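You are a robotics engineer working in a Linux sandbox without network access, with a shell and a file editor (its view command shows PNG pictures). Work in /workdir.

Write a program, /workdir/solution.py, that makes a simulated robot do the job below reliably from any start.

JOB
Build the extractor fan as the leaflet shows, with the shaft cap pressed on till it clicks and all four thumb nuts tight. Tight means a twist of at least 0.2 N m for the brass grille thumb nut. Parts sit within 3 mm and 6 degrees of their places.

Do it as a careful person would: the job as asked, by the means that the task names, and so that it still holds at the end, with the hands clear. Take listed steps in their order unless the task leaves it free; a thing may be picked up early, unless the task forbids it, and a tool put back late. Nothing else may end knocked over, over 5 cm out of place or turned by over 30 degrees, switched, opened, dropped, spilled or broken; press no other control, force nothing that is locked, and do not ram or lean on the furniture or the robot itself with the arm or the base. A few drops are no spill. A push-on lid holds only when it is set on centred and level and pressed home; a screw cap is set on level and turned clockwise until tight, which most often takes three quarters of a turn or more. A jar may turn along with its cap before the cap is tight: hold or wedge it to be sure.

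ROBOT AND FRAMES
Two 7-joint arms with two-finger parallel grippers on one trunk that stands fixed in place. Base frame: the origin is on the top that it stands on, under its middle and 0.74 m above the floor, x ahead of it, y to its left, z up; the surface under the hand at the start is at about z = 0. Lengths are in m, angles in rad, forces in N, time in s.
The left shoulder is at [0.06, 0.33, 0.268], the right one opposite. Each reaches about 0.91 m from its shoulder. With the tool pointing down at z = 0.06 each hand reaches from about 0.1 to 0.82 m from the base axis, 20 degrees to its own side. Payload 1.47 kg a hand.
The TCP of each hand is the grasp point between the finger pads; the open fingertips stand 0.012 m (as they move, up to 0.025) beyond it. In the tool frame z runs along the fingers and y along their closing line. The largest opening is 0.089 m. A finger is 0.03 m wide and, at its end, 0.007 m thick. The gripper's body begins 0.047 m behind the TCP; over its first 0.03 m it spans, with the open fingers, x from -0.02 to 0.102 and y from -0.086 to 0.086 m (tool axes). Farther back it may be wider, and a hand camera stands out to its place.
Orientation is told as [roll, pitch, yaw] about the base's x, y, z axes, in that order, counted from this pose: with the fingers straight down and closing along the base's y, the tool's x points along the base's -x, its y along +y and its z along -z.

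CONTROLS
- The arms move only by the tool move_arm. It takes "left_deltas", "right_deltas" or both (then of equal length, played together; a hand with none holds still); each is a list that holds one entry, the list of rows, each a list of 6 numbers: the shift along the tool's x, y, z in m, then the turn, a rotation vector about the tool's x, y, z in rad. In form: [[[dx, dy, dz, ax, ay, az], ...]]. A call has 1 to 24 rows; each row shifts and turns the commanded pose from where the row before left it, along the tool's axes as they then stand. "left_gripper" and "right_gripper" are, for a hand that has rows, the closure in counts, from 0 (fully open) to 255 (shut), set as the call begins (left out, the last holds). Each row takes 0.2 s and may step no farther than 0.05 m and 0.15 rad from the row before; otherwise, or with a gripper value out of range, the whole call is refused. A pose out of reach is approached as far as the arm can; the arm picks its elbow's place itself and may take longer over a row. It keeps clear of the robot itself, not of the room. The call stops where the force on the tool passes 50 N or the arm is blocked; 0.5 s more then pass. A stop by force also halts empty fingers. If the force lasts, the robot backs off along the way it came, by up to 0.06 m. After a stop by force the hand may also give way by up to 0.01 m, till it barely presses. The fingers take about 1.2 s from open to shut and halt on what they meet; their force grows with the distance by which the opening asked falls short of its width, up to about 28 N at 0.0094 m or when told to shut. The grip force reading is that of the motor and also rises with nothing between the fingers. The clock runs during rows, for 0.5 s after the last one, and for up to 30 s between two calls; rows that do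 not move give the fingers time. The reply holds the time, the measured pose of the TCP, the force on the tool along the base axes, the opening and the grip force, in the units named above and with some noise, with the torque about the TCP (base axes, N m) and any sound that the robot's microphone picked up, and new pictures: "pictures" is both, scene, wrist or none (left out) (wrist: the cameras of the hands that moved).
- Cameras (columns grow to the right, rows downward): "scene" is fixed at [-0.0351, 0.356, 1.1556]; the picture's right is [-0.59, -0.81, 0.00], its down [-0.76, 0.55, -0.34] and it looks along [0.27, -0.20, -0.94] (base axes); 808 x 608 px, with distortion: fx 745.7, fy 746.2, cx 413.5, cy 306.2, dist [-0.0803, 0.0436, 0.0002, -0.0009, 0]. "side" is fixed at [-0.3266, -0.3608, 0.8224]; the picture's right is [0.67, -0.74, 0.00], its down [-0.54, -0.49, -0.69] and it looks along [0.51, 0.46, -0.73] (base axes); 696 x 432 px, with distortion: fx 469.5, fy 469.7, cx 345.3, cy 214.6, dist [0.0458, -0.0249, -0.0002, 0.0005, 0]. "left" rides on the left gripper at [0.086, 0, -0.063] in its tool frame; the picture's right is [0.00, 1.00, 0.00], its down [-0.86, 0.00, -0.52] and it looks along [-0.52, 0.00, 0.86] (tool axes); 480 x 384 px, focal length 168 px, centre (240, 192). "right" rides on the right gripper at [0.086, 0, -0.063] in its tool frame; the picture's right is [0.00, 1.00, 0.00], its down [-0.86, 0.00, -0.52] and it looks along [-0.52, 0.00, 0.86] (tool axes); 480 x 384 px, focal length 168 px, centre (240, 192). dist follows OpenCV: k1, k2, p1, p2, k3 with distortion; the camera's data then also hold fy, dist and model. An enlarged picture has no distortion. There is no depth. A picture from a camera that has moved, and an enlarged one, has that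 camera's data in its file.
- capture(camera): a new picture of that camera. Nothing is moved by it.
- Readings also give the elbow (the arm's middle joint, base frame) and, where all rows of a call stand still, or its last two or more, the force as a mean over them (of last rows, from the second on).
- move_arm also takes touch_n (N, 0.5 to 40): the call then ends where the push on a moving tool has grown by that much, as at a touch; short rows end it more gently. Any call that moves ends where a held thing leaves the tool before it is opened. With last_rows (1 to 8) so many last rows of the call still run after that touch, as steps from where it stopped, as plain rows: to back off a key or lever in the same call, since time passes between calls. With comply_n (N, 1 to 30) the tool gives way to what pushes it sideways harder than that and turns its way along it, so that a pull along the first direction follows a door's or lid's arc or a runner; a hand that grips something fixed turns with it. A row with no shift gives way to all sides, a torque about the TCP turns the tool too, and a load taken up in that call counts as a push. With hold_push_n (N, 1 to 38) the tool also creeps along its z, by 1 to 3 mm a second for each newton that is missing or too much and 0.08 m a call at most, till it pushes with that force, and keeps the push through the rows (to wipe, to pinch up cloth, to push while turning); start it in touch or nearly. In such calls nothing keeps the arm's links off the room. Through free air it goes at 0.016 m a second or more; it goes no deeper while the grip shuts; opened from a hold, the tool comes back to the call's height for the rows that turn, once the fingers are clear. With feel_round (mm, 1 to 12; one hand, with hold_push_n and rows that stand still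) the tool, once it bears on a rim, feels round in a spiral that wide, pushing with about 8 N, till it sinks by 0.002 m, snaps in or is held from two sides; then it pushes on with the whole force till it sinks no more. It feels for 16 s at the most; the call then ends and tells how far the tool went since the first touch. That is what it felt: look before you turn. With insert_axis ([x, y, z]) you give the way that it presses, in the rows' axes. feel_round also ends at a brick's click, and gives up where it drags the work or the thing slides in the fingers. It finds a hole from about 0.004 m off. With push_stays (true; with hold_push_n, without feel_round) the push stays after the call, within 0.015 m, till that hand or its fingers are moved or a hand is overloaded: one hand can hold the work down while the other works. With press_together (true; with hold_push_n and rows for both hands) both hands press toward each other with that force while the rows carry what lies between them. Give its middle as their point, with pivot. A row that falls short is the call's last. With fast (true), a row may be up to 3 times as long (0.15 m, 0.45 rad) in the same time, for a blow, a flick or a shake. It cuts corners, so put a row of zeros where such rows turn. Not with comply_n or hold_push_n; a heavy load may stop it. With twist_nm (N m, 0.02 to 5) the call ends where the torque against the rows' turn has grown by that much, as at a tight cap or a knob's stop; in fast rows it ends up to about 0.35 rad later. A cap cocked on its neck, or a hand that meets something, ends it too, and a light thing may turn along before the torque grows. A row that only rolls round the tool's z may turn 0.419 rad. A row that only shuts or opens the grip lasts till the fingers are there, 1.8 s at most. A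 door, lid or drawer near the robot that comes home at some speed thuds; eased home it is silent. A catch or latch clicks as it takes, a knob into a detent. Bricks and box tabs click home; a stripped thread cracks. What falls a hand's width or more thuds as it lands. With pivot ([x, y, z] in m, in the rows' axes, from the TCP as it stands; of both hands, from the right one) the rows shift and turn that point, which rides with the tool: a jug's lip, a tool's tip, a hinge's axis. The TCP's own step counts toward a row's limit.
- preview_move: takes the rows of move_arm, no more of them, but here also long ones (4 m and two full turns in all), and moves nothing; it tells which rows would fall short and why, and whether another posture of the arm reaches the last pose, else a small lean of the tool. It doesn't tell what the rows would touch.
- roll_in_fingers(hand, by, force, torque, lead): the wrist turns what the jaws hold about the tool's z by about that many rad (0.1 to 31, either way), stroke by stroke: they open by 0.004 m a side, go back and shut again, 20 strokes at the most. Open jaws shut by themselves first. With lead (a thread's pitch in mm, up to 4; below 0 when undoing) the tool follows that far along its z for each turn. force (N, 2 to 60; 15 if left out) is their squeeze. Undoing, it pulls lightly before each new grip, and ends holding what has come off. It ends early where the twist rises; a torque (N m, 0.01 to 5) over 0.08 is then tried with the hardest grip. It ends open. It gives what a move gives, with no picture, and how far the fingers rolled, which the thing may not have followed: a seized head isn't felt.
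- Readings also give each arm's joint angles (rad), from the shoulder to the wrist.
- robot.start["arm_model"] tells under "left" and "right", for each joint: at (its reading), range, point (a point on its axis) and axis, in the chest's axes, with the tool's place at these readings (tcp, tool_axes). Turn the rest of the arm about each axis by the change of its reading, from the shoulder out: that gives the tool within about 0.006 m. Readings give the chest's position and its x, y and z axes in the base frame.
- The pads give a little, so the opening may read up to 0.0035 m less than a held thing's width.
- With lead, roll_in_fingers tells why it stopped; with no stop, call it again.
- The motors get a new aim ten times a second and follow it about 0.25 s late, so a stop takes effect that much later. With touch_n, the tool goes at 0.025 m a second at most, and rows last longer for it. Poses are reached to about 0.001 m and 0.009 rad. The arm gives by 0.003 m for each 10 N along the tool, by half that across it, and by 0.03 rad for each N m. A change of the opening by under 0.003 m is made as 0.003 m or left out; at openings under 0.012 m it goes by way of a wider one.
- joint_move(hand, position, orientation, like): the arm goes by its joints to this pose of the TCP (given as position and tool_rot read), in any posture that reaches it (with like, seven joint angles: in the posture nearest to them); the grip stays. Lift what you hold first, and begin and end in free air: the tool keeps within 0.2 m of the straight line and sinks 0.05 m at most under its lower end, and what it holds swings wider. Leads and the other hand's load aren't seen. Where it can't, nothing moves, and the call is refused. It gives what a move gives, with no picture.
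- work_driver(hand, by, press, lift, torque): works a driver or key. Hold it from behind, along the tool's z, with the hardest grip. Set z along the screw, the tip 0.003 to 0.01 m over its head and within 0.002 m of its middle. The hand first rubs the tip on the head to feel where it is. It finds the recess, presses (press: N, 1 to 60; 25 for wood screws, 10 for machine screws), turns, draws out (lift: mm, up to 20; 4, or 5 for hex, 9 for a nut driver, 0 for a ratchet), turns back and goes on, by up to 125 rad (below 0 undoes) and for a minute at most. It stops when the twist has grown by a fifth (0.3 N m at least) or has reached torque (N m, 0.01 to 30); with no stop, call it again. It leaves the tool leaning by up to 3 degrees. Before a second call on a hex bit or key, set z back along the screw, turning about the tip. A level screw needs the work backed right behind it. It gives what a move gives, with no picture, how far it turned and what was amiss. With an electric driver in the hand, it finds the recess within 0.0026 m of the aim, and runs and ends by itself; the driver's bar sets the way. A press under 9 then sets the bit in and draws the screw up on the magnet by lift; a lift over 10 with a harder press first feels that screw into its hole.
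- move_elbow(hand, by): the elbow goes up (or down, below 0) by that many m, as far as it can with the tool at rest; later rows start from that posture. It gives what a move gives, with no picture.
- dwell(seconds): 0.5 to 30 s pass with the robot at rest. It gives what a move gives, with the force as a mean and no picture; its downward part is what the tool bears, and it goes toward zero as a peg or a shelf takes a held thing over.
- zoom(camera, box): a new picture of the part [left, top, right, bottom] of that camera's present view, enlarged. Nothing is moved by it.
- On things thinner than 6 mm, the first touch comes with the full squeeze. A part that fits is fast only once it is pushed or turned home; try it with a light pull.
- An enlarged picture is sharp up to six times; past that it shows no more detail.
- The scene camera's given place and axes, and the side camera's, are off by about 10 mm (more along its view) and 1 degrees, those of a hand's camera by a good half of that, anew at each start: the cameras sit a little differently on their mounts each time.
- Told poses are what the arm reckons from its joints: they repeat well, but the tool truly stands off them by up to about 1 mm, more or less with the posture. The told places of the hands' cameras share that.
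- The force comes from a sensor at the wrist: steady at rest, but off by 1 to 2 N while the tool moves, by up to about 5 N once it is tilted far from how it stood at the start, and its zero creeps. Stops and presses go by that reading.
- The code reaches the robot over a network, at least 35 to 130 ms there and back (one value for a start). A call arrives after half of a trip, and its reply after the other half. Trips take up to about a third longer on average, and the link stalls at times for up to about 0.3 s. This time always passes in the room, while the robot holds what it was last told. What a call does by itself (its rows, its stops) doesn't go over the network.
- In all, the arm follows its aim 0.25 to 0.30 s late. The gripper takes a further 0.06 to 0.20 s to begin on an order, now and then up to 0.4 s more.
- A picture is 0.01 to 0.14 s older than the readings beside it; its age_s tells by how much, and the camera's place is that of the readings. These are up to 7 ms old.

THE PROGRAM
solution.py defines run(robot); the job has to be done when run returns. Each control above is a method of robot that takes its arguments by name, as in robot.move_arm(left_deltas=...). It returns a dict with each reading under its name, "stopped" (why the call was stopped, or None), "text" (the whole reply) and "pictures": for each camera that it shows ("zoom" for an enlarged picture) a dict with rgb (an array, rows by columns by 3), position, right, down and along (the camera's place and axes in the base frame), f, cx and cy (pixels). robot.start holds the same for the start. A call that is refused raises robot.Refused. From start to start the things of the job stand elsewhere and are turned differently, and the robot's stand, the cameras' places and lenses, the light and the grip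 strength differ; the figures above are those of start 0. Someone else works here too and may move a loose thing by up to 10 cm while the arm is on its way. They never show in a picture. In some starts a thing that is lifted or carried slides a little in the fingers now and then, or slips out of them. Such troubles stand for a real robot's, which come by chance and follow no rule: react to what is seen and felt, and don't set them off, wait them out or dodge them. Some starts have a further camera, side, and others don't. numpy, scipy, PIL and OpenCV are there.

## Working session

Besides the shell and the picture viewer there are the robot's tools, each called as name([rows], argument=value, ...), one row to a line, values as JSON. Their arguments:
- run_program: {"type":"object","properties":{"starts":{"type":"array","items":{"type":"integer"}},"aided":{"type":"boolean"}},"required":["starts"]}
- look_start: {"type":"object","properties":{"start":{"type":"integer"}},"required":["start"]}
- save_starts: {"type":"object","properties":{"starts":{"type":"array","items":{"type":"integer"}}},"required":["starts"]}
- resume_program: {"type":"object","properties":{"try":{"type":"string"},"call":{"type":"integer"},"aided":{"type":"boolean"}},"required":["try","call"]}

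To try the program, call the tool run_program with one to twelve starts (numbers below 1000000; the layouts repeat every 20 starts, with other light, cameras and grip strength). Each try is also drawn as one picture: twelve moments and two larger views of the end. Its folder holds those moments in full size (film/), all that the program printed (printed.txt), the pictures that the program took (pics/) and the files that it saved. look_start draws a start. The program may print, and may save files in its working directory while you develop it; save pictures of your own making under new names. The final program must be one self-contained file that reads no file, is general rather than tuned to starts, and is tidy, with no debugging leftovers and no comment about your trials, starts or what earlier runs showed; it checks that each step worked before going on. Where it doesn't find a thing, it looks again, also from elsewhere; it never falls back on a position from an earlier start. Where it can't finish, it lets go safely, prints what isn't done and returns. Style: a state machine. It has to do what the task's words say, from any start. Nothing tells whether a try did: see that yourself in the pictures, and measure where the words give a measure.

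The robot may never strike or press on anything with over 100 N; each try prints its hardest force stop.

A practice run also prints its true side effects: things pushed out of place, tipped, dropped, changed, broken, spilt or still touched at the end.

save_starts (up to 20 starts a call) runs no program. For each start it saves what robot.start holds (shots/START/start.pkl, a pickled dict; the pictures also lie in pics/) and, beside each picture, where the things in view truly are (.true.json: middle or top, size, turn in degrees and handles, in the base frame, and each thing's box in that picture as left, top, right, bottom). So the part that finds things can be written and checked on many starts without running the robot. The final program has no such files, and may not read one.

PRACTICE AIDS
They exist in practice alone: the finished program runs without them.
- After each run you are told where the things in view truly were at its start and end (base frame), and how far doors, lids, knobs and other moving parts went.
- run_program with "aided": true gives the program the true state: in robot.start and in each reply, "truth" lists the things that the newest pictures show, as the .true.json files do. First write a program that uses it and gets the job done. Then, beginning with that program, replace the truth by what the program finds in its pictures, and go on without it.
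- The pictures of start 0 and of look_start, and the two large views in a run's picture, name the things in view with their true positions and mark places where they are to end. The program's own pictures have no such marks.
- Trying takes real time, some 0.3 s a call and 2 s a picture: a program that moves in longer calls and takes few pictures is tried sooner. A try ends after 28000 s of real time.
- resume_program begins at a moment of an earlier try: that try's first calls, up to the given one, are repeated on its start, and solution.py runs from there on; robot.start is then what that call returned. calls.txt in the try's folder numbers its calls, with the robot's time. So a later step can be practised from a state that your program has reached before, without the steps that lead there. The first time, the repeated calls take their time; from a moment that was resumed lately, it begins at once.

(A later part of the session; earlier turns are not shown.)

View /workdir/runs/022_start84/film.png

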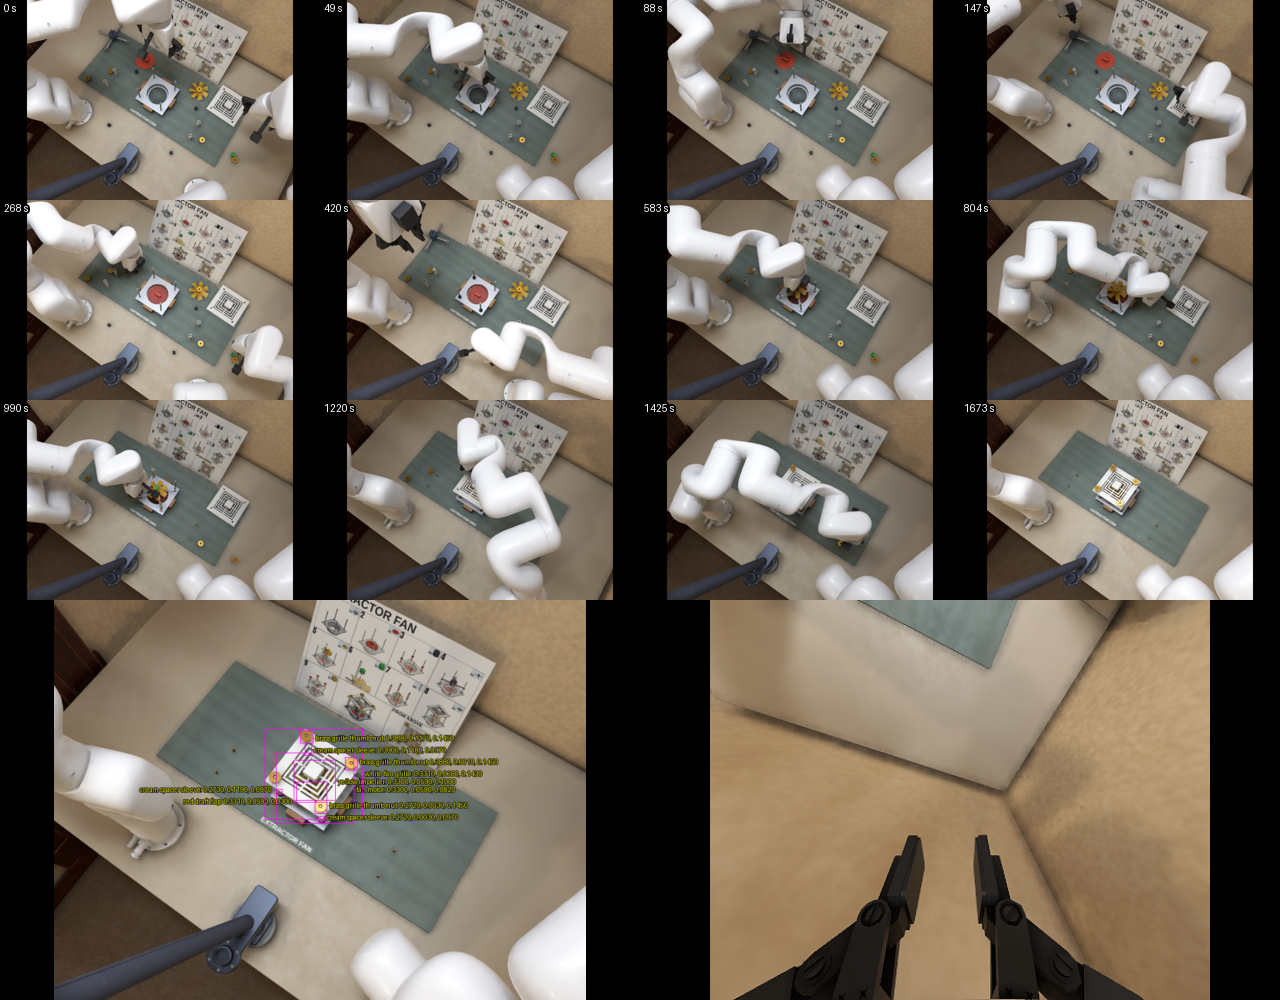

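```bash
cd /workdir && wc -l src/*.py && cat src/40_arm.py
```

```text
    21 src/00_head.py
   315 src/10_geometry.py
   117 src/20_parts.py
   193 src/30_vision.py
   187 src/35_find.py
   360 src/40_arm.py
   254 src/45_cell.py
   138 src/47_scout.py
   311 src/48_plan.py
   417 src/50_job.py
  2313 total
# ---------------------------------------------------------------- the arms

FULL_OPENING = 0.0888
PALM = -0.0463
CAMERA = Pose((0.086, 0, -0.063), np.array([Y, (-0.8565, 0, -0.5162), (-0.5162, 0, 0.8565)]).T)
CAMERA_CASE = Shape(Box((0.062, -0.025, -0.10), (0.106, 0.025, -0.046)),
                    Box((0.03, -0.015, -0.15), (0.09, 0.015, -0.09)))
LINK_MARGIN = 0.012
GIVE = 0.00045          # how far the arm gives along the tool, per newton
STILL = [0.0] * 6
LOST = "left the tool"
OUT_OF_REACH = "the pose is out of its reach"


class Setback(Exception):
    """A step did not work out."""


def fingertip(opening):
    """How far beyond the TCP the fingertips stand."""
    return np.sqrt(0.055 ** 2 - (opening / 2 - 0.0089) ** 2) - 0.030


@functools.lru_cache(None)
def gripper(opening):
    tip, inner = fingertip(opening), opening / 2
    fingers = [Box((-half, side * y0, tip - z0), (half, side * (inner + thick), tip - z1))
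               for half, y0, thick, z0, z1 in ((0.016, inner, 0.0095, 0, 0.022),
                                               (0.016, inner, 0.018, 0.022, 0.042),
                                               (0.02, min(inner, 0.03), 0.038, 0.042, 0.095))
               for side in (-1, 1)]
    return Shape(*fingers, Box((-0.021, -0.04, -0.08), (0.021, 0.04, PALM)),
                 Cylinder(0.08, -0.15, -0.077), Box((-0.052, -0.022, -0.12), (0, 0.022, -0.078)))


def folded(bearing, bend, roll):
    """A posture with the upper arm upright and the hand hanging from the forearm."""
    return vec(bearing, -0.15, 0, bend, 0, 3.2 - bend, roll)


class Linkage:
    """An arm's kinematics and its bulk, as balls. A posture is a list of seven joint angles."""

    def __init__(self, start, hand):
        model = start["arm_model"][hand]
        chest = Pose(start["chest position"], np.array(start["chest axes"]).T)
        self.side = 1 if hand == "left" else -1
        self.known, self.limits = np.array(model["at"]), np.array(model["range"])
        self.pivots, self.axes = chest.out(model["point"]), unit(model["axis"] @ chest.R.T)
        self.tcp = chest @ Pose(model["tcp"], np.array(model["tool_axes"]).T)
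        self.shoulder = self.pivots[0]
        balls = [(link, a + t * (b - a), r) for link, a, b, r in self.capsules()
                 for t in np.linspace(0, 1, 2 + int(norm(b - a) / 0.04))]
        self.link, self.centres, self.radii = (np.array(column) for column in zip(*balls))
        foot = flat(self.shoulder)[:2]
        self.stand = Thing(Shape(Cylinder(0.096, 0, 0.32, foot), Cylinder(0.128, 0, 0.012, foot),
                                 Box((-0.085, -0.04, 0), (0, 0.04, 0.06), Pose(np.r_[foot, 0]))))

    def capsules(self):
        _, lateral, upper, hinge, fore, cross, flange = -self.side * self.axes
        s, e, w, f = self.pivots[[1, 3, 4, 6]]
        knee = w - 0.245 * fore
        chains = ((2, 0.048, s + 0.03 * lateral, s + 0.09 * lateral,
                   s + 0.08 * lateral + 0.09 * upper, s + 0.16 * upper),
                  (3, 0.047, s + 0.16 * upper, e + 0.035 * hinge, e - 0.08 * hinge),
                  (4, 0.045, e - 0.08 * hinge, knee - 0.07 * hinge, knee, w - 0.16 * fore),
                  (5, 0.035, w - 0.14 * fore, w - 0.06 * fore - 0.06 * cross, w - 0.06 * cross),
                  (6, 0.041, w - 0.05 * cross, w + 0.01 * cross, f - 0.12 * flange, f))
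        return [(link, a, b, r) for link, r, *ends in chains for a, b in zip(ends, ends[1:])]

    def links(self, posture):
        """How each link has turned and shifted from where the model gives it."""
        turns, shifts = [np.eye(3)], [np.zeros(3)]
        for pivot, axis, by in zip(self.pivots, self.axes, posture - self.known):
            joint = turn(axis * by)
            shifts.append(shifts[-1] + turns[-1] @ (pivot - joint @ pivot))
            turns.append(turns[-1] @ joint)
        return np.array(turns), np.array(shifts)

    def tool_at(self, posture):
        turns, shifts = self.links(posture)
        return Pose(shifts[7], turns[7]) @ self.tcp

    def balls(self, posture):
        turns, shifts = self.links(posture)
        return np.einsum("nij,nj->ni", turns[self.link], self.centres) + shifts[self.link]

    def steer(self, posture, goal, moving=np.ones(7), stride=0.15):
        """Moves the joints as little as it can to bring the tool straight to a pose."""
        for _ in range(45):
            turns, shifts = self.links(posture)
            tool = Pose(shifts[7], turns[7]) @ self.tcp
            error = np.r_[goal.p - tool.p, turn_of(goal.R @ tool.R.T)]
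            if norm(error) < 3e-4:
                return posture
            axes = np.einsum("nij,nj->ni", turns[:7], self.axes)
            pivots = np.einsum("nij,nj->ni", turns[:7], self.pivots) + shifts[:7]
            J = np.hstack([np.cross(axes, tool.p - pivots), axes]).T * moving
            step = J.T @ np.linalg.solve(J @ J.T + 1e-4 * np.eye(6), error)
            posture = posture + step / max(1, np.abs(step).max() / stride)
        return None

    def allows(self, posture, spare=0.06):
        return posture is not None and bool(
            ((posture > self.limits[:, 0] + spare) & (posture < self.limits[:, 1] - spare)).all())

    def follow(self, posture, goal):
        """The posture in which a straight move to a pose ends, or None."""
        posture = self.steer(posture, goal)
        return posture if self.allows(posture) else None

    def postures(self, goal):
        """Postures that reach a pose, with the elbow first upright and then swung aside."""
        wrist = goal.p - 0.25 * goal.axis - self.shoulder
        bearing = -self.side * np.arctan2(wrist[1], wrist[0])
        for swivel in (0, 0.7, -0.7, 1.4, -1.4):
            seed = vec(bearing - swivel, 0, swivel, 1.3, 0, 1.3, 0)
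            x = goal.R[:, 0] @ self.tool_at(seed).R
            seed[6] = -self.side * np.arctan2(x[1], x[0])
            posture = self.steer(seed, goal, vec(1, 1, 0, 1, 1, 1, 1), 0.4)
            if posture is None and swivel == 0:
                return
            if posture is not None:
                posture[::2] = wrap(posture[::2])
                if self.allows(posture):
                    yield posture


def hand_at(tool, opening, load=None):
    """The things that ride with the tool; a load's pose counts from the tool."""
    hand = [Thing(gripper(round(opening * 2, 3) / 2), tool), Thing(CAMERA_CASE, tool)]
    return hand + ([load.at(tool @ load.pose)] if load else [])


def are_alike(a, b):
    """Whether two tool poses lie over about the same spot and are turned about the same way."""
    return norm(flat(a.p - b.p)) < 0.05 and norm(a.R - b.R) < 0.6


def likeness(tool, poses):
    """How many of some poses are like a tool's; one that is only near it counts for a quarter."""
    return sum(norm(flat(pose.p - tool.p)) < 0.05 for pose in poses) / 4 + 0.75 * sum(
        are_alike(pose, tool) for pose in poses)


class Arm(Linkage):
    """An arm with its latest readings, its motions and its camera."""

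    def __init__(self, robot, hand):
        super().__init__(robot.start, hand)
        self.robot, self.hand = robot, hand
        self.load, self.mount, self.gains, self.snaps = None, Pose(), np.ones(3), 0
        self.refusals = []      # the tool poses to which the robot has lately declined to go
        self.read(robot.start)

    def read(self, reply):
        def reading(name):
            return np.array(reply[f"{self.hand}_{name}"], float)

        axes = Rotation.from_euler("xyz", reading("tool_rot")).as_matrix() @ TOOL_DOWN
        self.tool, self.posture = Pose(reading("position"), axes), reading("joint angles")
        self.force, self.torque = reading("wrist_force"), reading("torque")
        self.opening = float(np.clip(reading("width"), 0, FULL_OPENING))
        self.stopped = reply.get("stopped") or ""
        self.snaps += "snap" in reply.get("text", "")
        self.fell_short = "out of reach" in reply.get("text", "")

    @property
    def held(self):
        return self.load.at(self.tool @ self.load.pose)

    def bulk(self, posture=None):
        """The arm's links and its hand as things."""
        tool = self.tool if posture is None else self.tool_at(posture)
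        balls = self.balls(self.posture if posture is None else posture)
        return [Thing(Shape(Balls(balls, self.radii)))] + hand_at(tool, self.opening, self.load)

    def swept(self, run):
        return [thing for posture in run for thing in self.bulk(posture)]

    def link_room(self, posture, obstacles, enough=0.03):
        """The room that the links have, from the obstacles and from the hand and the stand."""
        balls, radii = self.balls(posture), self.radii + LINK_MARGIN
        hand = hand_at(self.tool_at(posture), self.opening)
        inner, outer = self.link <= 3, self.link >= 5
        return min(*(thing.room(balls, radii, enough) for thing in obstacles),
                   *(thing.room(balls[inner], radii[inner], enough) for thing in hand),
                   (cdist(balls[inner], balls[outer]) - radii[inner, None] - radii[outer]).min(),
                   self.stand.room(balls[outer], radii[outer], enough))

    def room(self, posture, obstacles, enough=0.03):
        hand = hand_at(self.tool_at(posture), self.opening, self.load)
        return min(least_gap(hand, obstacles + [self.stand], enough),
                   self.link_room(posture, obstacles, enough))

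    def way_is_free(self, a, b, obstacles, margin):
        """Whether the joints can go evenly from one posture to another."""
        shares = np.linspace(0, 1, 3 + int(np.abs(b - a) @ (9, 9, 6, 7, 4, 4, 2.5)))[1:-1]
        start, end = self.tool_at(a).p, self.tool_at(b).p
        for share in shares[np.argsort(np.abs(shares - 0.5))]:
            posture = a + share * (b - a)
            p = self.tool_at(posture).p
            if norm(p - start - share * (end - start)) > 0.15 or p[2] < min(start[2], end[2]) - 0.03:
                return False
            if self.room(posture, obstacles) < margin:
                return False
        return True

    def route(self, goal, obstacles):
        """The postures by which the arm can get to a goal posture, or None."""
        here = self.posture
        room_here, room_there = (self.room(end, obstacles) for end in (here, goal))
        if room_there < -0.002:
            return None
        margin = min(0.015, room_here - 0.003, room_there - 0.003)
        stops = [here, goal]
        for height in (0.26, 0.38):
            raised = [self.follow(end, tool.shifted(Z * max(height - tool.p[2], 0)))
                      for end in (here, goal) for tool in [self.tool_at(end)]]
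            stops += [posture for posture in raised if posture is not None]
        for share, bend in ((0.5, 1.5), (0.25, 2.3), (0.75, 2.3), (0.5, 2.3)):
            mid = here + share * (goal - here)
            stops.append(vec(mid[0] + mid[2], -0.35, 0, bend, 0, 1.2, mid[6]))
        stops += [folded(bearing, 1.6, end[6]) for bearing in (0.15, 0.7) for end in (here, goal)]
        stops += [folded(end[0] + end[2], 0.9, end[6]) for end in (here, goal)]
        usable = [i for i in range(2, len(stops)) if self.room(stops[i], obstacles) > margin]

        @functools.lru_cache(None)
        def free(i, k):
            return self.way_is_free(stops[i], stops[k], obstacles, margin)

        for count in range(4):
            for vias in itertools.permutations(usable, count):
                path = (0, *vias, 1)
                if all(free(*sorted(leg)) for leg in zip(path, path[1:])):
                    return [stops[i] for i in path[1:]]
        return None

    def crowding(self, tool):
        """How far a hand reaches into the room that the robot keeps free round its shoulders."""
        shoulders = self.shoulder[:2] * [[1, 1], [1, -1]]
        apart = cdist(shoulders, tool.out([CAMERA.p, -0.05 * Z])[:, :2])
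        return np.maximum((0.106, 0.143) - apart, 0).sum()

    def swing(self, posture, tool):
        angles = Rotation.from_matrix(tool.R @ TOOL_DOWN).as_euler("xyz")
        self.read(self.robot.joint_move(hand=self.hand, position=tool.p.tolist(),
                                        orientation=angles.tolist(), like=posture.tolist()))

    def play(self, rows, opening=None, **options):
        if opening is not None:
            options[f"{self.hand}_gripper"] = int(round(255 * (1 - opening / FULL_OPENING)))
        rows = [[float(v) for v in row] for row in rows]
        self.read(self.robot.move_arm(**{f"{self.hand}_deltas": [rows]}, **options))

    def grip(self, opening):
        self.play([STILL], opening)

    def line(self, goal, step=0.04, **options):
        """Moves the tool straight to a pose; tells whether nothing stopped it."""
        start = self.tool
        count = 1 + int(max(norm(goal.p - start.p) / step, start.turn_to(goal) / 0.12))
        poses = [start.towards(goal, i / count) for i in range(count + 1)]
        rows = [np.r_[a.into(b.p), turn_of(a.R.T @ b.R)] for a, b in zip(poses, poses[1:])]
        for first in range(0, count, 24):
            self.play(rows[first:first + 24], **options)
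            if self.stopped:
                return False
        if self.fell_short and norm(goal.p - self.tool.p) > 0.003:
            self.refusals += [goal] * 2
            self.stopped = OUT_OF_REACH
        return not self.stopped

    def move(self, goal, **options):
        if not self.line(goal, **options):
            raise Setback(f"the {self.hand} hand was stopped: {self.stopped}")

    def touch(self, goal, force=4):
        """Moves straight to a pose, or till something is felt; gives the distance left."""
        self.line(goal, 0.005, touch_n=force)
        if LOST in self.stopped and self.load:
            raise Setback(f"the {self.load.kind.name} has left the fingers")
        if self.stopped is OUT_OF_REACH:
            raise Setback(f"the {self.hand} hand was stopped: {self.stopped}")
        return norm(goal.p - self.tool.p) if self.stopped else 0.0

    def rise(self, height):
        """Lifts the tool straight up to a height; it leans away from a shoulder in its way."""
        for _ in range(4):
            if self.tool.p[2] < height - 0.005:
                self.line(Pose(flat(self.tool.p) + Z * height, self.tool.R))
                if self.stopped is OUT_OF_REACH:
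                    leans = [self.tool.turned(0.2 * axis) for axis in (Z, -Z, X, -X, Y, -Y)]
                    self.line(min(leans, key=self.crowding))

    def nudge(self, shift):
        """Shifts the tool's aim, and rests long enough for a steady force reading."""
        self.play([np.r_[shift @ self.tool.R, 0, 0, 0], STILL, STILL])

    def push(self, floor, force, home=-1.0):
        """Presses down in small steps, yielding a little to side forces, and then lets up.

        Ends at the floor, at a force, when something snaps in, or with a last firm push once the
        tool is below home. Gives the height reached.
        """
        self.nudge(np.zeros(3))
        zero, snaps = self.force, self.snaps
        start, aim, felt = self.tool.p, self.tool.p, np.zeros(3)
        for _ in range(60):
            if self.tool.p[2] < floor or felt[2] > force - 1 or self.snaps > snaps or self.stopped:
                break
            if self.tool.p[2] < home:
                force = min(force, felt[2] + 12)
            down = np.clip((force - felt[2]) * GIVE / 2, 0.0008, 0.003)
            aside = 0.00012 * felt + 0.6 * (start - self.tool.p)
            shift = np.clip(flat(aside), -0.001, 0.001) - Z * down
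            self.nudge(shift)
            aim, felt = aim + shift, self.force - zero
        reached = self.tool.p
        if not self.stopped:
            self.nudge(reached - aim)
        return reached[2]

    def feel(self):
        """Feels round for the way in under a held part, and pushes it on lightly."""
        self.play([STILL] * 2, feel_round=5, hold_push_n=10, insert_axis=(-Z @ self.tool.R).tolist())

    def wipe(self, shift):
        """Shifts the tool along what it touches, bearing down on that lightly."""
        down, step = -Z @ self.tool.R, shift @ self.tool.R / 12
        self.play([STILL] * 2 + [np.r_[step, 0, 0, 0]] * 12, hold_push_n=5, insert_axis=down.tolist())

    def roll(self, by, opening, end, step=0.41, **options):
        """Sets the grip, then rolls the tool about its z and brings it to a place meanwhile.

        Gives the angle by which it has rolled.
        """
        start, count = self.tool, 1 + int(abs(by) / step)
        shift = start.into(end) / count
        rows = [np.r_[shift @ turn(Z * by * i / count), 0, 0, by / count] for i in range(count)]
        self.play([STILL] + rows, opening, **options)
        if self.fell_short:
            self.refusals.append(self.tool.turned(np.copysign(0.5, by) * self.tool.axis))
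        return by / 2 + wrap((start.inv() @ self.tool).yaw - by / 2)

    def twist(self, by):
        """Rolls the tool a little; gives the torque that then bears on it."""
        self.play([[0, 0, 0, 0, 0, by], STILL, STILL])
        return self.torque[2]

    def picture(self, point=None, radius=None):
        """The hand camera's whole picture, or the part of it round a point, enlarged."""
        box = [0, 0, 480, 384]
        if point is not None:
            c = (self.tool @ CAMERA @ self.mount).into(point)
            depth = max(c[2], 0.03)
            half = np.clip(168 * radius * norm(c) / depth ** 2 / 0.8, 40, 240) * vec(1, 0.8)
            middle = np.clip((240, 192) + 168 * c[:2] / depth, half, (480, 384) - half)
            box = np.r_[middle - half, middle + half].round().astype(int).tolist()
        return self.robot.zoom(camera=self.hand, box=box)["pictures"]["zoom"]
```

```bash
cd /workdir && cat src/00_head.py src/20_parts.py src/45_cell.py
```

```text
"""Builds the extractor fan that the leaflet shows.

The hand cameras are calibrated on the fan's frame, the bench is searched for the parts, and a
state machine (class Job) then picks, fits and checks them one by one in the leaflet's order.
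Lengths are in m, angles in rad, forces in N. A part's origin is the middle of its underside.
"""

import copy
import enum
import functools
import heapq
import itertools
from collections import namedtuple
from dataclasses import dataclass

import cv2
import numpy as np
from numpy.lib.stride_tricks import sliding_window_view
from scipy.optimize import least_squares
from scipy.spatial.distance import cdist
from scipy.spatial.transform import Rotation
# ---------------------------------------------------------------- the fan and the bench

STUDS = [vec(a, b, 0) * 0.058 for a, b in ((1, 1), (-1, -1), (-1, 1), (1, -1))]
MAT_TOP = 0.009
PLATE_TOP = 0.036       # this and all heights of the build count from the frame's underside
STUD_TIP = 0.142
SHAFT_TIP = 0.111
LEAD = 0.001            # of the studs' thread


@dataclass(eq=False)
class Kind:
    """One sort of part: its shape (main body first), its look, how it is held, where it goes."""

    name: str
    shape: Shape
    colour: str
    blot: float             # radius of its patch of colour
    score: float            # the share of its outline that a picture must bear out
    leans: tuple            # the leans in which it may be found lying
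    width: float            # across the fingers
    tips: float             # height of the fingertips on the part, in a straight grip
    pinch: float            # height of the middle of what the pads bear on
    seat: float             # its height in the finished fan
    entry: float            # its height where it first meets what it slips on to
    short: float = 0.0      # how far above its seat it is let go
    sides: int = 0          # the ways in which it can be gripped and fitted; 0 if it is round
    repeats: int = 0        # how often its look repeats in a turn; 0 if it is round
    count: int = 1
    gives: float = 0.0      # by how much the grip squashes it
    settles: float = 0.15   # the lean from which it falls back upright
    either_end: bool = False

    def at(self, pose):
        return Thing(self.shape, pose, self)

    def attitudes(self):
        """The ways in which it may lie, closely enough spaced for a fit to start from."""
        step = np.clip(0.007 / self.shape.radius, 0.12, 0.4)
        yaws = around(1 + int(2 * np.pi / self.repeats / step)) / self.repeats if self.repeats else [0]
        return [turn(lean * heading(towards)) @ turn(Z * yaw) for lean in self.leans
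                for towards in around(1 + int(2 * np.pi * np.sin(lean) / step)) for yaw in yaws]


def spoke(a):
    return Pose(R=turn(Z * a))


def blade(a):
    return Box((0.011, -0.0103, -0.0005), (0.047, 0.0103, 0.0005),
               Pose(Z * 0.007, turn(Z * (a - np.pi / 2)) @ turn(X * 0.387)))


FRAME = Shape(
    Box((-0.075, -0.075, PLATE_TOP - 0.004), (0.075, 0.075, PLATE_TOP)), Mouth(0.102, PLATE_TOP),
    *[Cylinder(0.006, PLATE_TOP, STUD_TIP - 0.0012, s, (False, False)) for s in STUDS],
    *[Mouth(0.0036, STUD_TIP, s) for s in STUDS])
FRAME_BULK = Shape(     # the plate, the duct under it, the jig's four blocks and the studs
    *[Box((0.051, -0.075, PLATE_TOP - 0.005), (0.075, 0.075, PLATE_TOP), spoke(a)) for a in around(4)],
    *[Box((0.051, -0.02, 0), (0.06, 0.02, PLATE_TOP), spoke(a + np.pi / 4)) for a in around(4)],
    *[Box((0.051, -0.026, 0), (0.0885, 0.026, PLATE_TOP), spoke(a)) for a in around(4)],
    *[Cylinder(0.006, PLATE_TOP, STUD_TIP, s) for s in STUDS])

ANY_LEAN = (0, 0.4, 0.8, 1.2, np.pi / 2, 2.2, np.pi)
FLAP = Kind(
    "flap", Shape(Cylinder(0.098, 0, 0.003), Box((-0.0058, -0.0166, 0.003), (0.0058, 0.0166, 0.0202))),
    "red", blot=0.045, score=0.66, leans=(0,), width=0.012, tips=0.006, pinch=0.014, seat=0.010,
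    entry=PLATE_TOP, sides=2, repeats=2)
GROMMET = Kind(
    "grommet", Shape(Cylinder(0.016, 0, 0.012), Mouth(0.007, 0), Mouth(0.007, 0.012)),
    "black", blot=0.008, score=0.78, leans=ANY_LEAN[:5], width=0.016, tips=0.0025, pinch=0.006, seat=PLATE_TOP,
    entry=STUD_TIP, short=0.045, count=4, gives=0.004, settles=0.45, either_end=True)
MOTOR = Kind(
    "motor", Shape(
        Cylinder(0.044, 0, 0.0366), Cylinder(0.038, 0.0366, 0.042, rims=(False, True)),
        Cylinder(0.006, 0.042, 0.0738, rims=(False, False)), Mouth(0.0036, 0.075),
        *[Box((0.02, -0.0048, 0.012), (0.075, 0.0048, 0.016), spoke(a + np.pi / 4)) for a in around(4)],
        *[Cylinder(0.0172, 0.012, 0.016, s) for s in STUDS], *[Mouth(0.0087, 0.016, s) for s in STUDS]),
    "blue", blot=0.022, score=0.62, leans=(0, 0.22), width=0.044, tips=0.019, pinch=0.029, seat=PLATE_TOP,
    entry=STUD_TIP - 0.012, sides=4, repeats=4)
IMPELLER = Kind(
    "impeller", Shape(Cylinder(0.026, 0, 0.0262), Mouth(0.0078, 0), Mouth(0.0078, 0.0262),
                      *[blade(a) for a in around(7)]),
    "yellow", blot=0.038, score=0.7, leans=(0, np.pi), width=0.026, tips=0.016, pinch=0.021, seat=0.078,
    entry=SHAFT_TIP, short=0.024, repeats=7)
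CAP = Kind(
    "cap", Shape(Cylinder(0.018, 0, 0.012), Dome(0.018, 0.012, 0.003), Mouth(0.007, 0)),
    "green", blot=0.009, score=0.74, leans=ANY_LEAN, width=0.018, tips=0.004, pinch=0.007, seat=0.105,
    entry=SHAFT_TIP, settles=0.4)
SLEEVE = Kind(
    "sleeve", Shape(Cylinder(0.013, 0, 0.072), Mouth(0.007, 0), Mouth(0.007, 0.072)),
    "cream", blot=0.007, score=0.78, leans=(0, np.pi / 2), width=0.013, tips=0.047, pinch=0.058, seat=0.052,
    entry=STUD_TIP, count=4, settles=0.0, either_end=True)
GRILLE = Kind(
    "grille", Shape(Box((-0.075, -0.075, 0), (0.075, 0.075, 0.005)),
                    Box((-0.0168, -0.0168, 0.005), (0.0168, 0.0168, 0.0195)),
                    *[Mouth(0.0078, 0.005, s) for s in STUDS]),
    "white", blot=0.07, score=0.68, leans=(0,), width=0.034, tips=0.007, pinch=0.013, seat=0.124,
    entry=STUD_TIP, sides=4, repeats=4)
NUT = Kind(
    "nut", Shape(Cylinder(0.0254, 0.004, 0.014), Cylinder(0.014, 0, 0.004),
                 Mouth(0.007, 0), Mouth(0.0079, 0.014)),
    "yellow", blot=0.012, score=0.75, leans=ANY_LEAN, width=0.025, tips=0.004, pinch=0.009, seat=0.129,
    entry=STUD_TIP, short=0.006, count=4, settles=0.35)
LEAFLET_ORDER = (FLAP, GROMMET, MOTOR, IMPELLER, CAP, SLEEVE, GRILLE, NUT)
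PRESS_FITS = (IMPELLER, CAP)
PEG = Shape(Cylinder(0.007, 0, 0.025))      # a sleeve stands on one

# The bench's fixtures, counted from the point of its top under the frame.
MAT = Box((-0.135, -0.39, -0.02), (0.195, 0.39, MAT_TOP))
TOP = Box((-0.405, -0.68, -0.04), (0.405, 0.68, 0))
WALLS = (Box((0.405, -1, -0.1), (0.7, 1, 1.5)), Box((-0.8, 0.695, -0.1), (0.5, 1, 1.5)),
         Box((-0.8, -1, -0.1), (0.5, -0.695, 1.5)))
LEAFLET = Box((0, -0.215, 0), (0.1, 0.215, 0.3), Pose(X * 0.21, turn(Y * 0.5)))
MAST = Shape(Cylinder(0.095, 0, 0.08), Box((-0.11, -0.028, 0.07), (0.065, 0.028, 0.115)),
             Box((-0.02, -0.02, 0), (0.02, 0.02, 1.0), Pose((-0.012, 0, 0.11), turn(Y * -0.25))))
# ---------------------------------------------------------------- the bench and getting about on it

def are_apart(things, others):
    return all(a.gap(b, 0.05) > 0.04 for a in things for b in others)


def overlap(a, b):
    """Whether two parts are in each other's place."""
    return norm(a.middle - b.middle) < min(a.kind.blot, b.kind.blot) or a.gap(b) < -0.003


def is_frame(thing):
    return thing.shape is FRAME_BULK


class Bench:
    """What is known to be where."""

    def __init__(self):
        self.frame, self.origin = None, Pose(0.3 * X)
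        self.floor = [Thing(Shape(Box((0.15, -1, -0.04), (1, 1, 0.16))))]
        self.fixtures = [Thing(MAST)]
        self.loose = []
        self.fitted = []        # their poses count from the frame
        self.phantoms = []      # what looked like a part, but could not be gripped

    def lay_out(self, frame):
        self.frame = upright(flat(frame.p) + Z * MAT_TOP, wrap(frame.yaw, np.pi / 2))
        self.origin = upright(flat(frame.p), self.frame.yaw)
        self.floor = [Thing(Shape(solid), self.origin) for solid in (MAT, TOP)]
        self.fixtures = [Thing(MAST)] + [Thing(Shape(solid), self.origin)
                                         for solid in (LEAFLET, *WALLS)]

    def fan(self):
        if self.frame is None:
            return []
        return [Thing(FRAME_BULK, self.frame)] + [t.at(self.frame @ t.pose) for t in self.fitted]

    def unfitted(self, kind):
        return kind.count - sum(thing.kind is kind for thing in self.fitted)

    def seat(self, kind):
        """The point where the next part of a kind belongs, counted from the frame."""
        if kind in PRESS_FITS:
            return flat(self.fitted[-1].pose.p) + Z * kind.seat
        return Z * kind.seat + (STUDS[-self.unfitted(kind)] if kind.count > 1 else 0)

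    def lying(self, kind):
        return [thing for thing in self.loose if thing.kind is kind]

    def all_found(self, kind):
        return len(self.lying(kind)) >= self.unfitted(kind)

    def neighbours(self, things):
        return [other for other in self.loose
                if other not in things and least_gap([other], things, 0.05) < 0.05]

    def can_hold(self, thing):
        """Whether a loose part could be there: resting on something, and inside no other."""
        fan, blot = self.fan(), thing.kind.blot
        others = [part for part in fan + self.phantoms if part.kind is thing.kind]
        others += [part for part in self.loose if part.kind.blot > blot]
        return (thing.foot > -0.008 and not any(overlap(thing, other) for other in others)
                and least_gap([thing], self.floor + fan + others) < 0.006)

    def note(self, thing):
        """Enters a loose part, in place of what it overlaps."""
        self.loose = [old for old in self.loose if not overlap(old, thing)] + [thing]

    def forget(self, thing):
        self.loose = [other for other in self.loose if other is not thing]

    def book(self, part):
        """Enters a part as fitted."""
        pose = self.frame.inv() @ part.pose
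        self.fitted.append(part.at(upright(flat(pose.p) + Z * part.kind.seat, pose.yaw)))
        self.loose = [other for other in self.loose if other is not part and self.unfitted(other.kind)]

    def way_out(self, thing):
        """The shift that takes a part on the bench out from under whatever overhangs it."""
        def is_free(shift, margin):
            moved = thing.at(thing.pose.shifted(shift))
            return least_gap([moved], self.floor) > -0.002 and not any(
                other.hides(moved.middle + 100 * Z, moved.points, margin).any() for other in others)

        others = [other for other in self.fan() + self.loose if other is not thing]
        if thing.foot > MAT_TOP + 0.008 or thing.kind is SLEEVE or is_free(0.002 * Z, 0.0015):
            return None
        shifts = (d * heading(a) + 0.002 * Z for d in (0.012, 0.024, 0.04) for a in around(12))
        return next((shift for shift in shifts if is_free(shift, 0.005)), None)

    def on_top(self, points):
        """Which of the points lie over the bench's top."""
        return (np.abs(self.origin.into(points)[..., :2]) < TOP.ends[1, :2] - 0.012).all(-1)

    def obstacles(self, but=None):
        loose = [thing for thing in self.loose if thing is not but]
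        return self.floor + self.fixtures + self.fan() + loose


class Cell:
    """Both arms on the bench. One moves at a time, and the other makes way for it."""

    def __init__(self, robot):
        self.robot, self.bench = robot, Bench()
        self.arms = [Arm(robot, "left"), Arm(robot, "right")]
        self.active = self.arms[0]

    def other(self, arm):
        return self.arms[self.arms[0] is arm]

    def obstacles(self, arm, but=None):
        """What an arm has to keep clear of, even once the other has made way."""
        return self.bench.obstacles(but) + [self.other(arm).stand]

    def reach(self, arm, tools, obstacles, margin=0.0):
        """Postures along a run of straight moves that leave the links room, or None."""
        for posture in arm.postures(tools[0]):
            run = []
            for tool in tools:
                posture = arm.follow(posture, tool)
                if posture is None or arm.link_room(posture, obstacles) < margin:
                    break
                run.append(posture)
            else:
                return run
        return None

    def travel(self, arm, posture, tool):
        """Takes an arm to a posture by its joints; tells whether there was a way."""
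        route = arm.route(posture, self.obstacles(arm) + self.other(arm).bulk())
        for stop in route or ():
            try:
                arm.swing(stop, tool if stop is route[-1] else arm.tool_at(stop))
            except self.robot.Refused:
                arm.refusals.append(tool)
                return False
            self.active = arm
            if arm.stopped:
                raise Setback(f"the {arm.hand} arm was stopped on its way: {arm.stopped}")
        return route is not None

    def refuges(self, arm, things):
        """The postures in which an arm can rest clear of some things: (posture, tool)."""
        postures = [folded(bearing, bend, roll) for bearing in np.arange(-1.75, 1.8, 0.35)
                    for bend in (1.5, 0.8) for roll in (arm.posture[6], np.copysign(2, arm.posture[6]))]
        postures.sort(key=lambda posture: 2 * abs(posture[0] + 0.35) + norm(posture - arm.posture))
        obstacles = self.obstacles(arm)
        return ((posture, arm.tool_at(posture)) for posture in postures
                if are_apart(things, arm.bulk(posture)) and arm.room(posture, obstacles) > 0.012)

    def park(self, arm, things):
        return any(self.travel(arm, *refuge) for refuge in itertools.islice(self.refuges(arm, things), 5))

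    def can_make_way(self, arm, run):
        """Whether the other arm can be clear of an arm's run."""
        idle, swept = self.other(arm), arm.swept(run)
        return are_apart(swept, idle.bulk()) or any(self.refuges(idle, swept))

    def go(self, arm, run, tool):
        """Takes an arm to the first posture of a run, with the other arm clear of all of it."""
        idle, swept = self.other(arm), arm.swept(run)
        if are_apart(swept, idle.bulk()) and self.travel(arm, run[0], tool):
            return True
        for backing_off in (False, True):
            if backing_off and not (any(self.refuges(idle, swept)) and self.park(arm, idle.bulk())):
                break
            for posture, parked in itertools.islice(self.refuges(idle, swept), 4):
                if (arm.route(run[0], self.obstacles(arm) + idle.bulk(posture))
                        and self.travel(idle, posture, parked) and self.travel(arm, run[0], tool)):
                    return True
        return False

    def covers(self, but=None, looking=None):
        """What may hide things from a camera; looking is the arm that bears the camera."""
        covers = self.bench.fixtures + self.bench.fan() + self.bench.loose
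        for arm in self.arms:
            covers += [arm.stand] + [thing for thing in arm.bulk()
                                     if arm is not looking or thing.shape is not CAMERA_CASE]
        return [thing for thing in covers if thing is not but]

    def view(self, arm, point=None, radius=None):
        return View(arm.picture(point, radius), arm.mount, self.covers(looking=arm), arm.gains)

    def visit(self, point, distance, shunned=()):
        """Brings a hand to where its camera sees a point, but not to a shunned pose."""
        def cost(choice):
            arm, tool, pitch = choice
            return (2 * pitch + 0.15 * arm.tool.turn_to(tool) + 0.3 * (arm is not self.active)
                    + 3 * abs(norm(flat(tool.p - arm.shoulder)) - 0.35))

        choices = [(arm, Pose(point - distance * axes[:, 2], axes), pitch)
                   for arm in self.arms for pitch in (0, 0.4, 0.8) for yaw in around(12)
                   for axes in [pointing_down(yaw, pitch)]]
        for arm, tool, _ in sorted(choices, key=cost):
            eye, hand, obstacles = (tool @ CAMERA).p, hand_at(tool, arm.opening), self.obstacles(arm)
            sight = point + np.linspace(0.03, distance, 20)[:, None] * unit(eye - point)
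            if (any(norm(eye - (pose @ CAMERA).p) < 0.08 for pose in shunned)
                    or min(thing.room(sight) for thing in obstacles + [arm.stand]) < 0.004
                    or least_gap(hand, obstacles + [arm.stand]) < 0.02
                    or least_gap(hand, [self.other(arm).stand], 0.09) < 0.08):
                continue
            run = self.reach(arm, [tool], obstacles, 0.005)
            if run and arm.bulk(run[0])[0].room(sight) > 0.01 and self.go(arm, run, tool):
                return arm
        return None

    def locate_frame(self):
        """Finds the frame roughly, in the first pictures or else in new ones."""
        def views():
            for name, picture in self.robot.start["pictures"].items():
                arm = next((arm for arm in self.arms if arm.hand == name), None)
                yield View(picture, covers=self.covers(looking=arm))
            for y in (0.0, 0.2, -0.2):
                arm = self.visit(vec(0.3, y, 0.17), 0.17)
                if arm:
                    yield self.view(arm)
                yield View(self.robot.capture(camera="scene")["pictures"]["scene"],
                           covers=self.covers())

        for view in views():
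            fit = find_frame(view)
            if fit.score > FRAME_SCORE and view.share_shown(fit.thing) > 0.5:
                return self.bench.lay_out(fit.thing.pose)
        raise Setback("the fan's frame is nowhere to be seen")

    def calibrate(self, arm):
        """Looks at the frame from all sides to learn where the hand's camera truly sits."""
        frame, sightings = self.bench.frame, []
        plans = []
        for i, yaw in enumerate(around(6)):
            tool = Pose(frame.p + Z * (0.21, 0.26)[i % 2] + 0.02 * heading(yaw), pointing_down(yaw))
            run = self.reach(arm, [tool], self.obstacles(arm))
            if run and arm.room(run[0], self.obstacles(arm)) > 0.005:
                plans.append((run, tool))
        towards = -np.sign(arm.posture[6])
        for run, tool in sorted(plans, key=lambda plan: towards * plan[0][0][6]):
            if not self.go(arm, run, tool):
                continue
            view = self.view(arm, frame.p + Z * PLATE_TOP, 0.12).without(is_frame)
            fit = find_frame(view)
            if fit.score > FRAME_SCORE and norm(fit.thing.pose.p - frame.p) < 0.08:
                sightings.append((view, fit))
        if len(sightings) < 3:
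            raise Setback(f"the {arm.hand} camera does not show the frame")
        mount, frame, miss = calibrate(sightings, arm.mount)
        if miss > 2.5:
            raise Setback(f"the {arm.hand} camera's pictures of the frame disagree")
        arm.mount = mount
        self.bench.lay_out(frame)
        floor = Patch(self.view(arm), self.bench.frame.p, 0.005, 0.25)
        points = self.bench.origin.into(floor.points[floor.seen])
        grey = np.exp(np.median(floor.log[floor.seen][MAT.distance(points - Z * 0.01) < -0.005], 0))
        arm.gains = grey.mean() / grey
```

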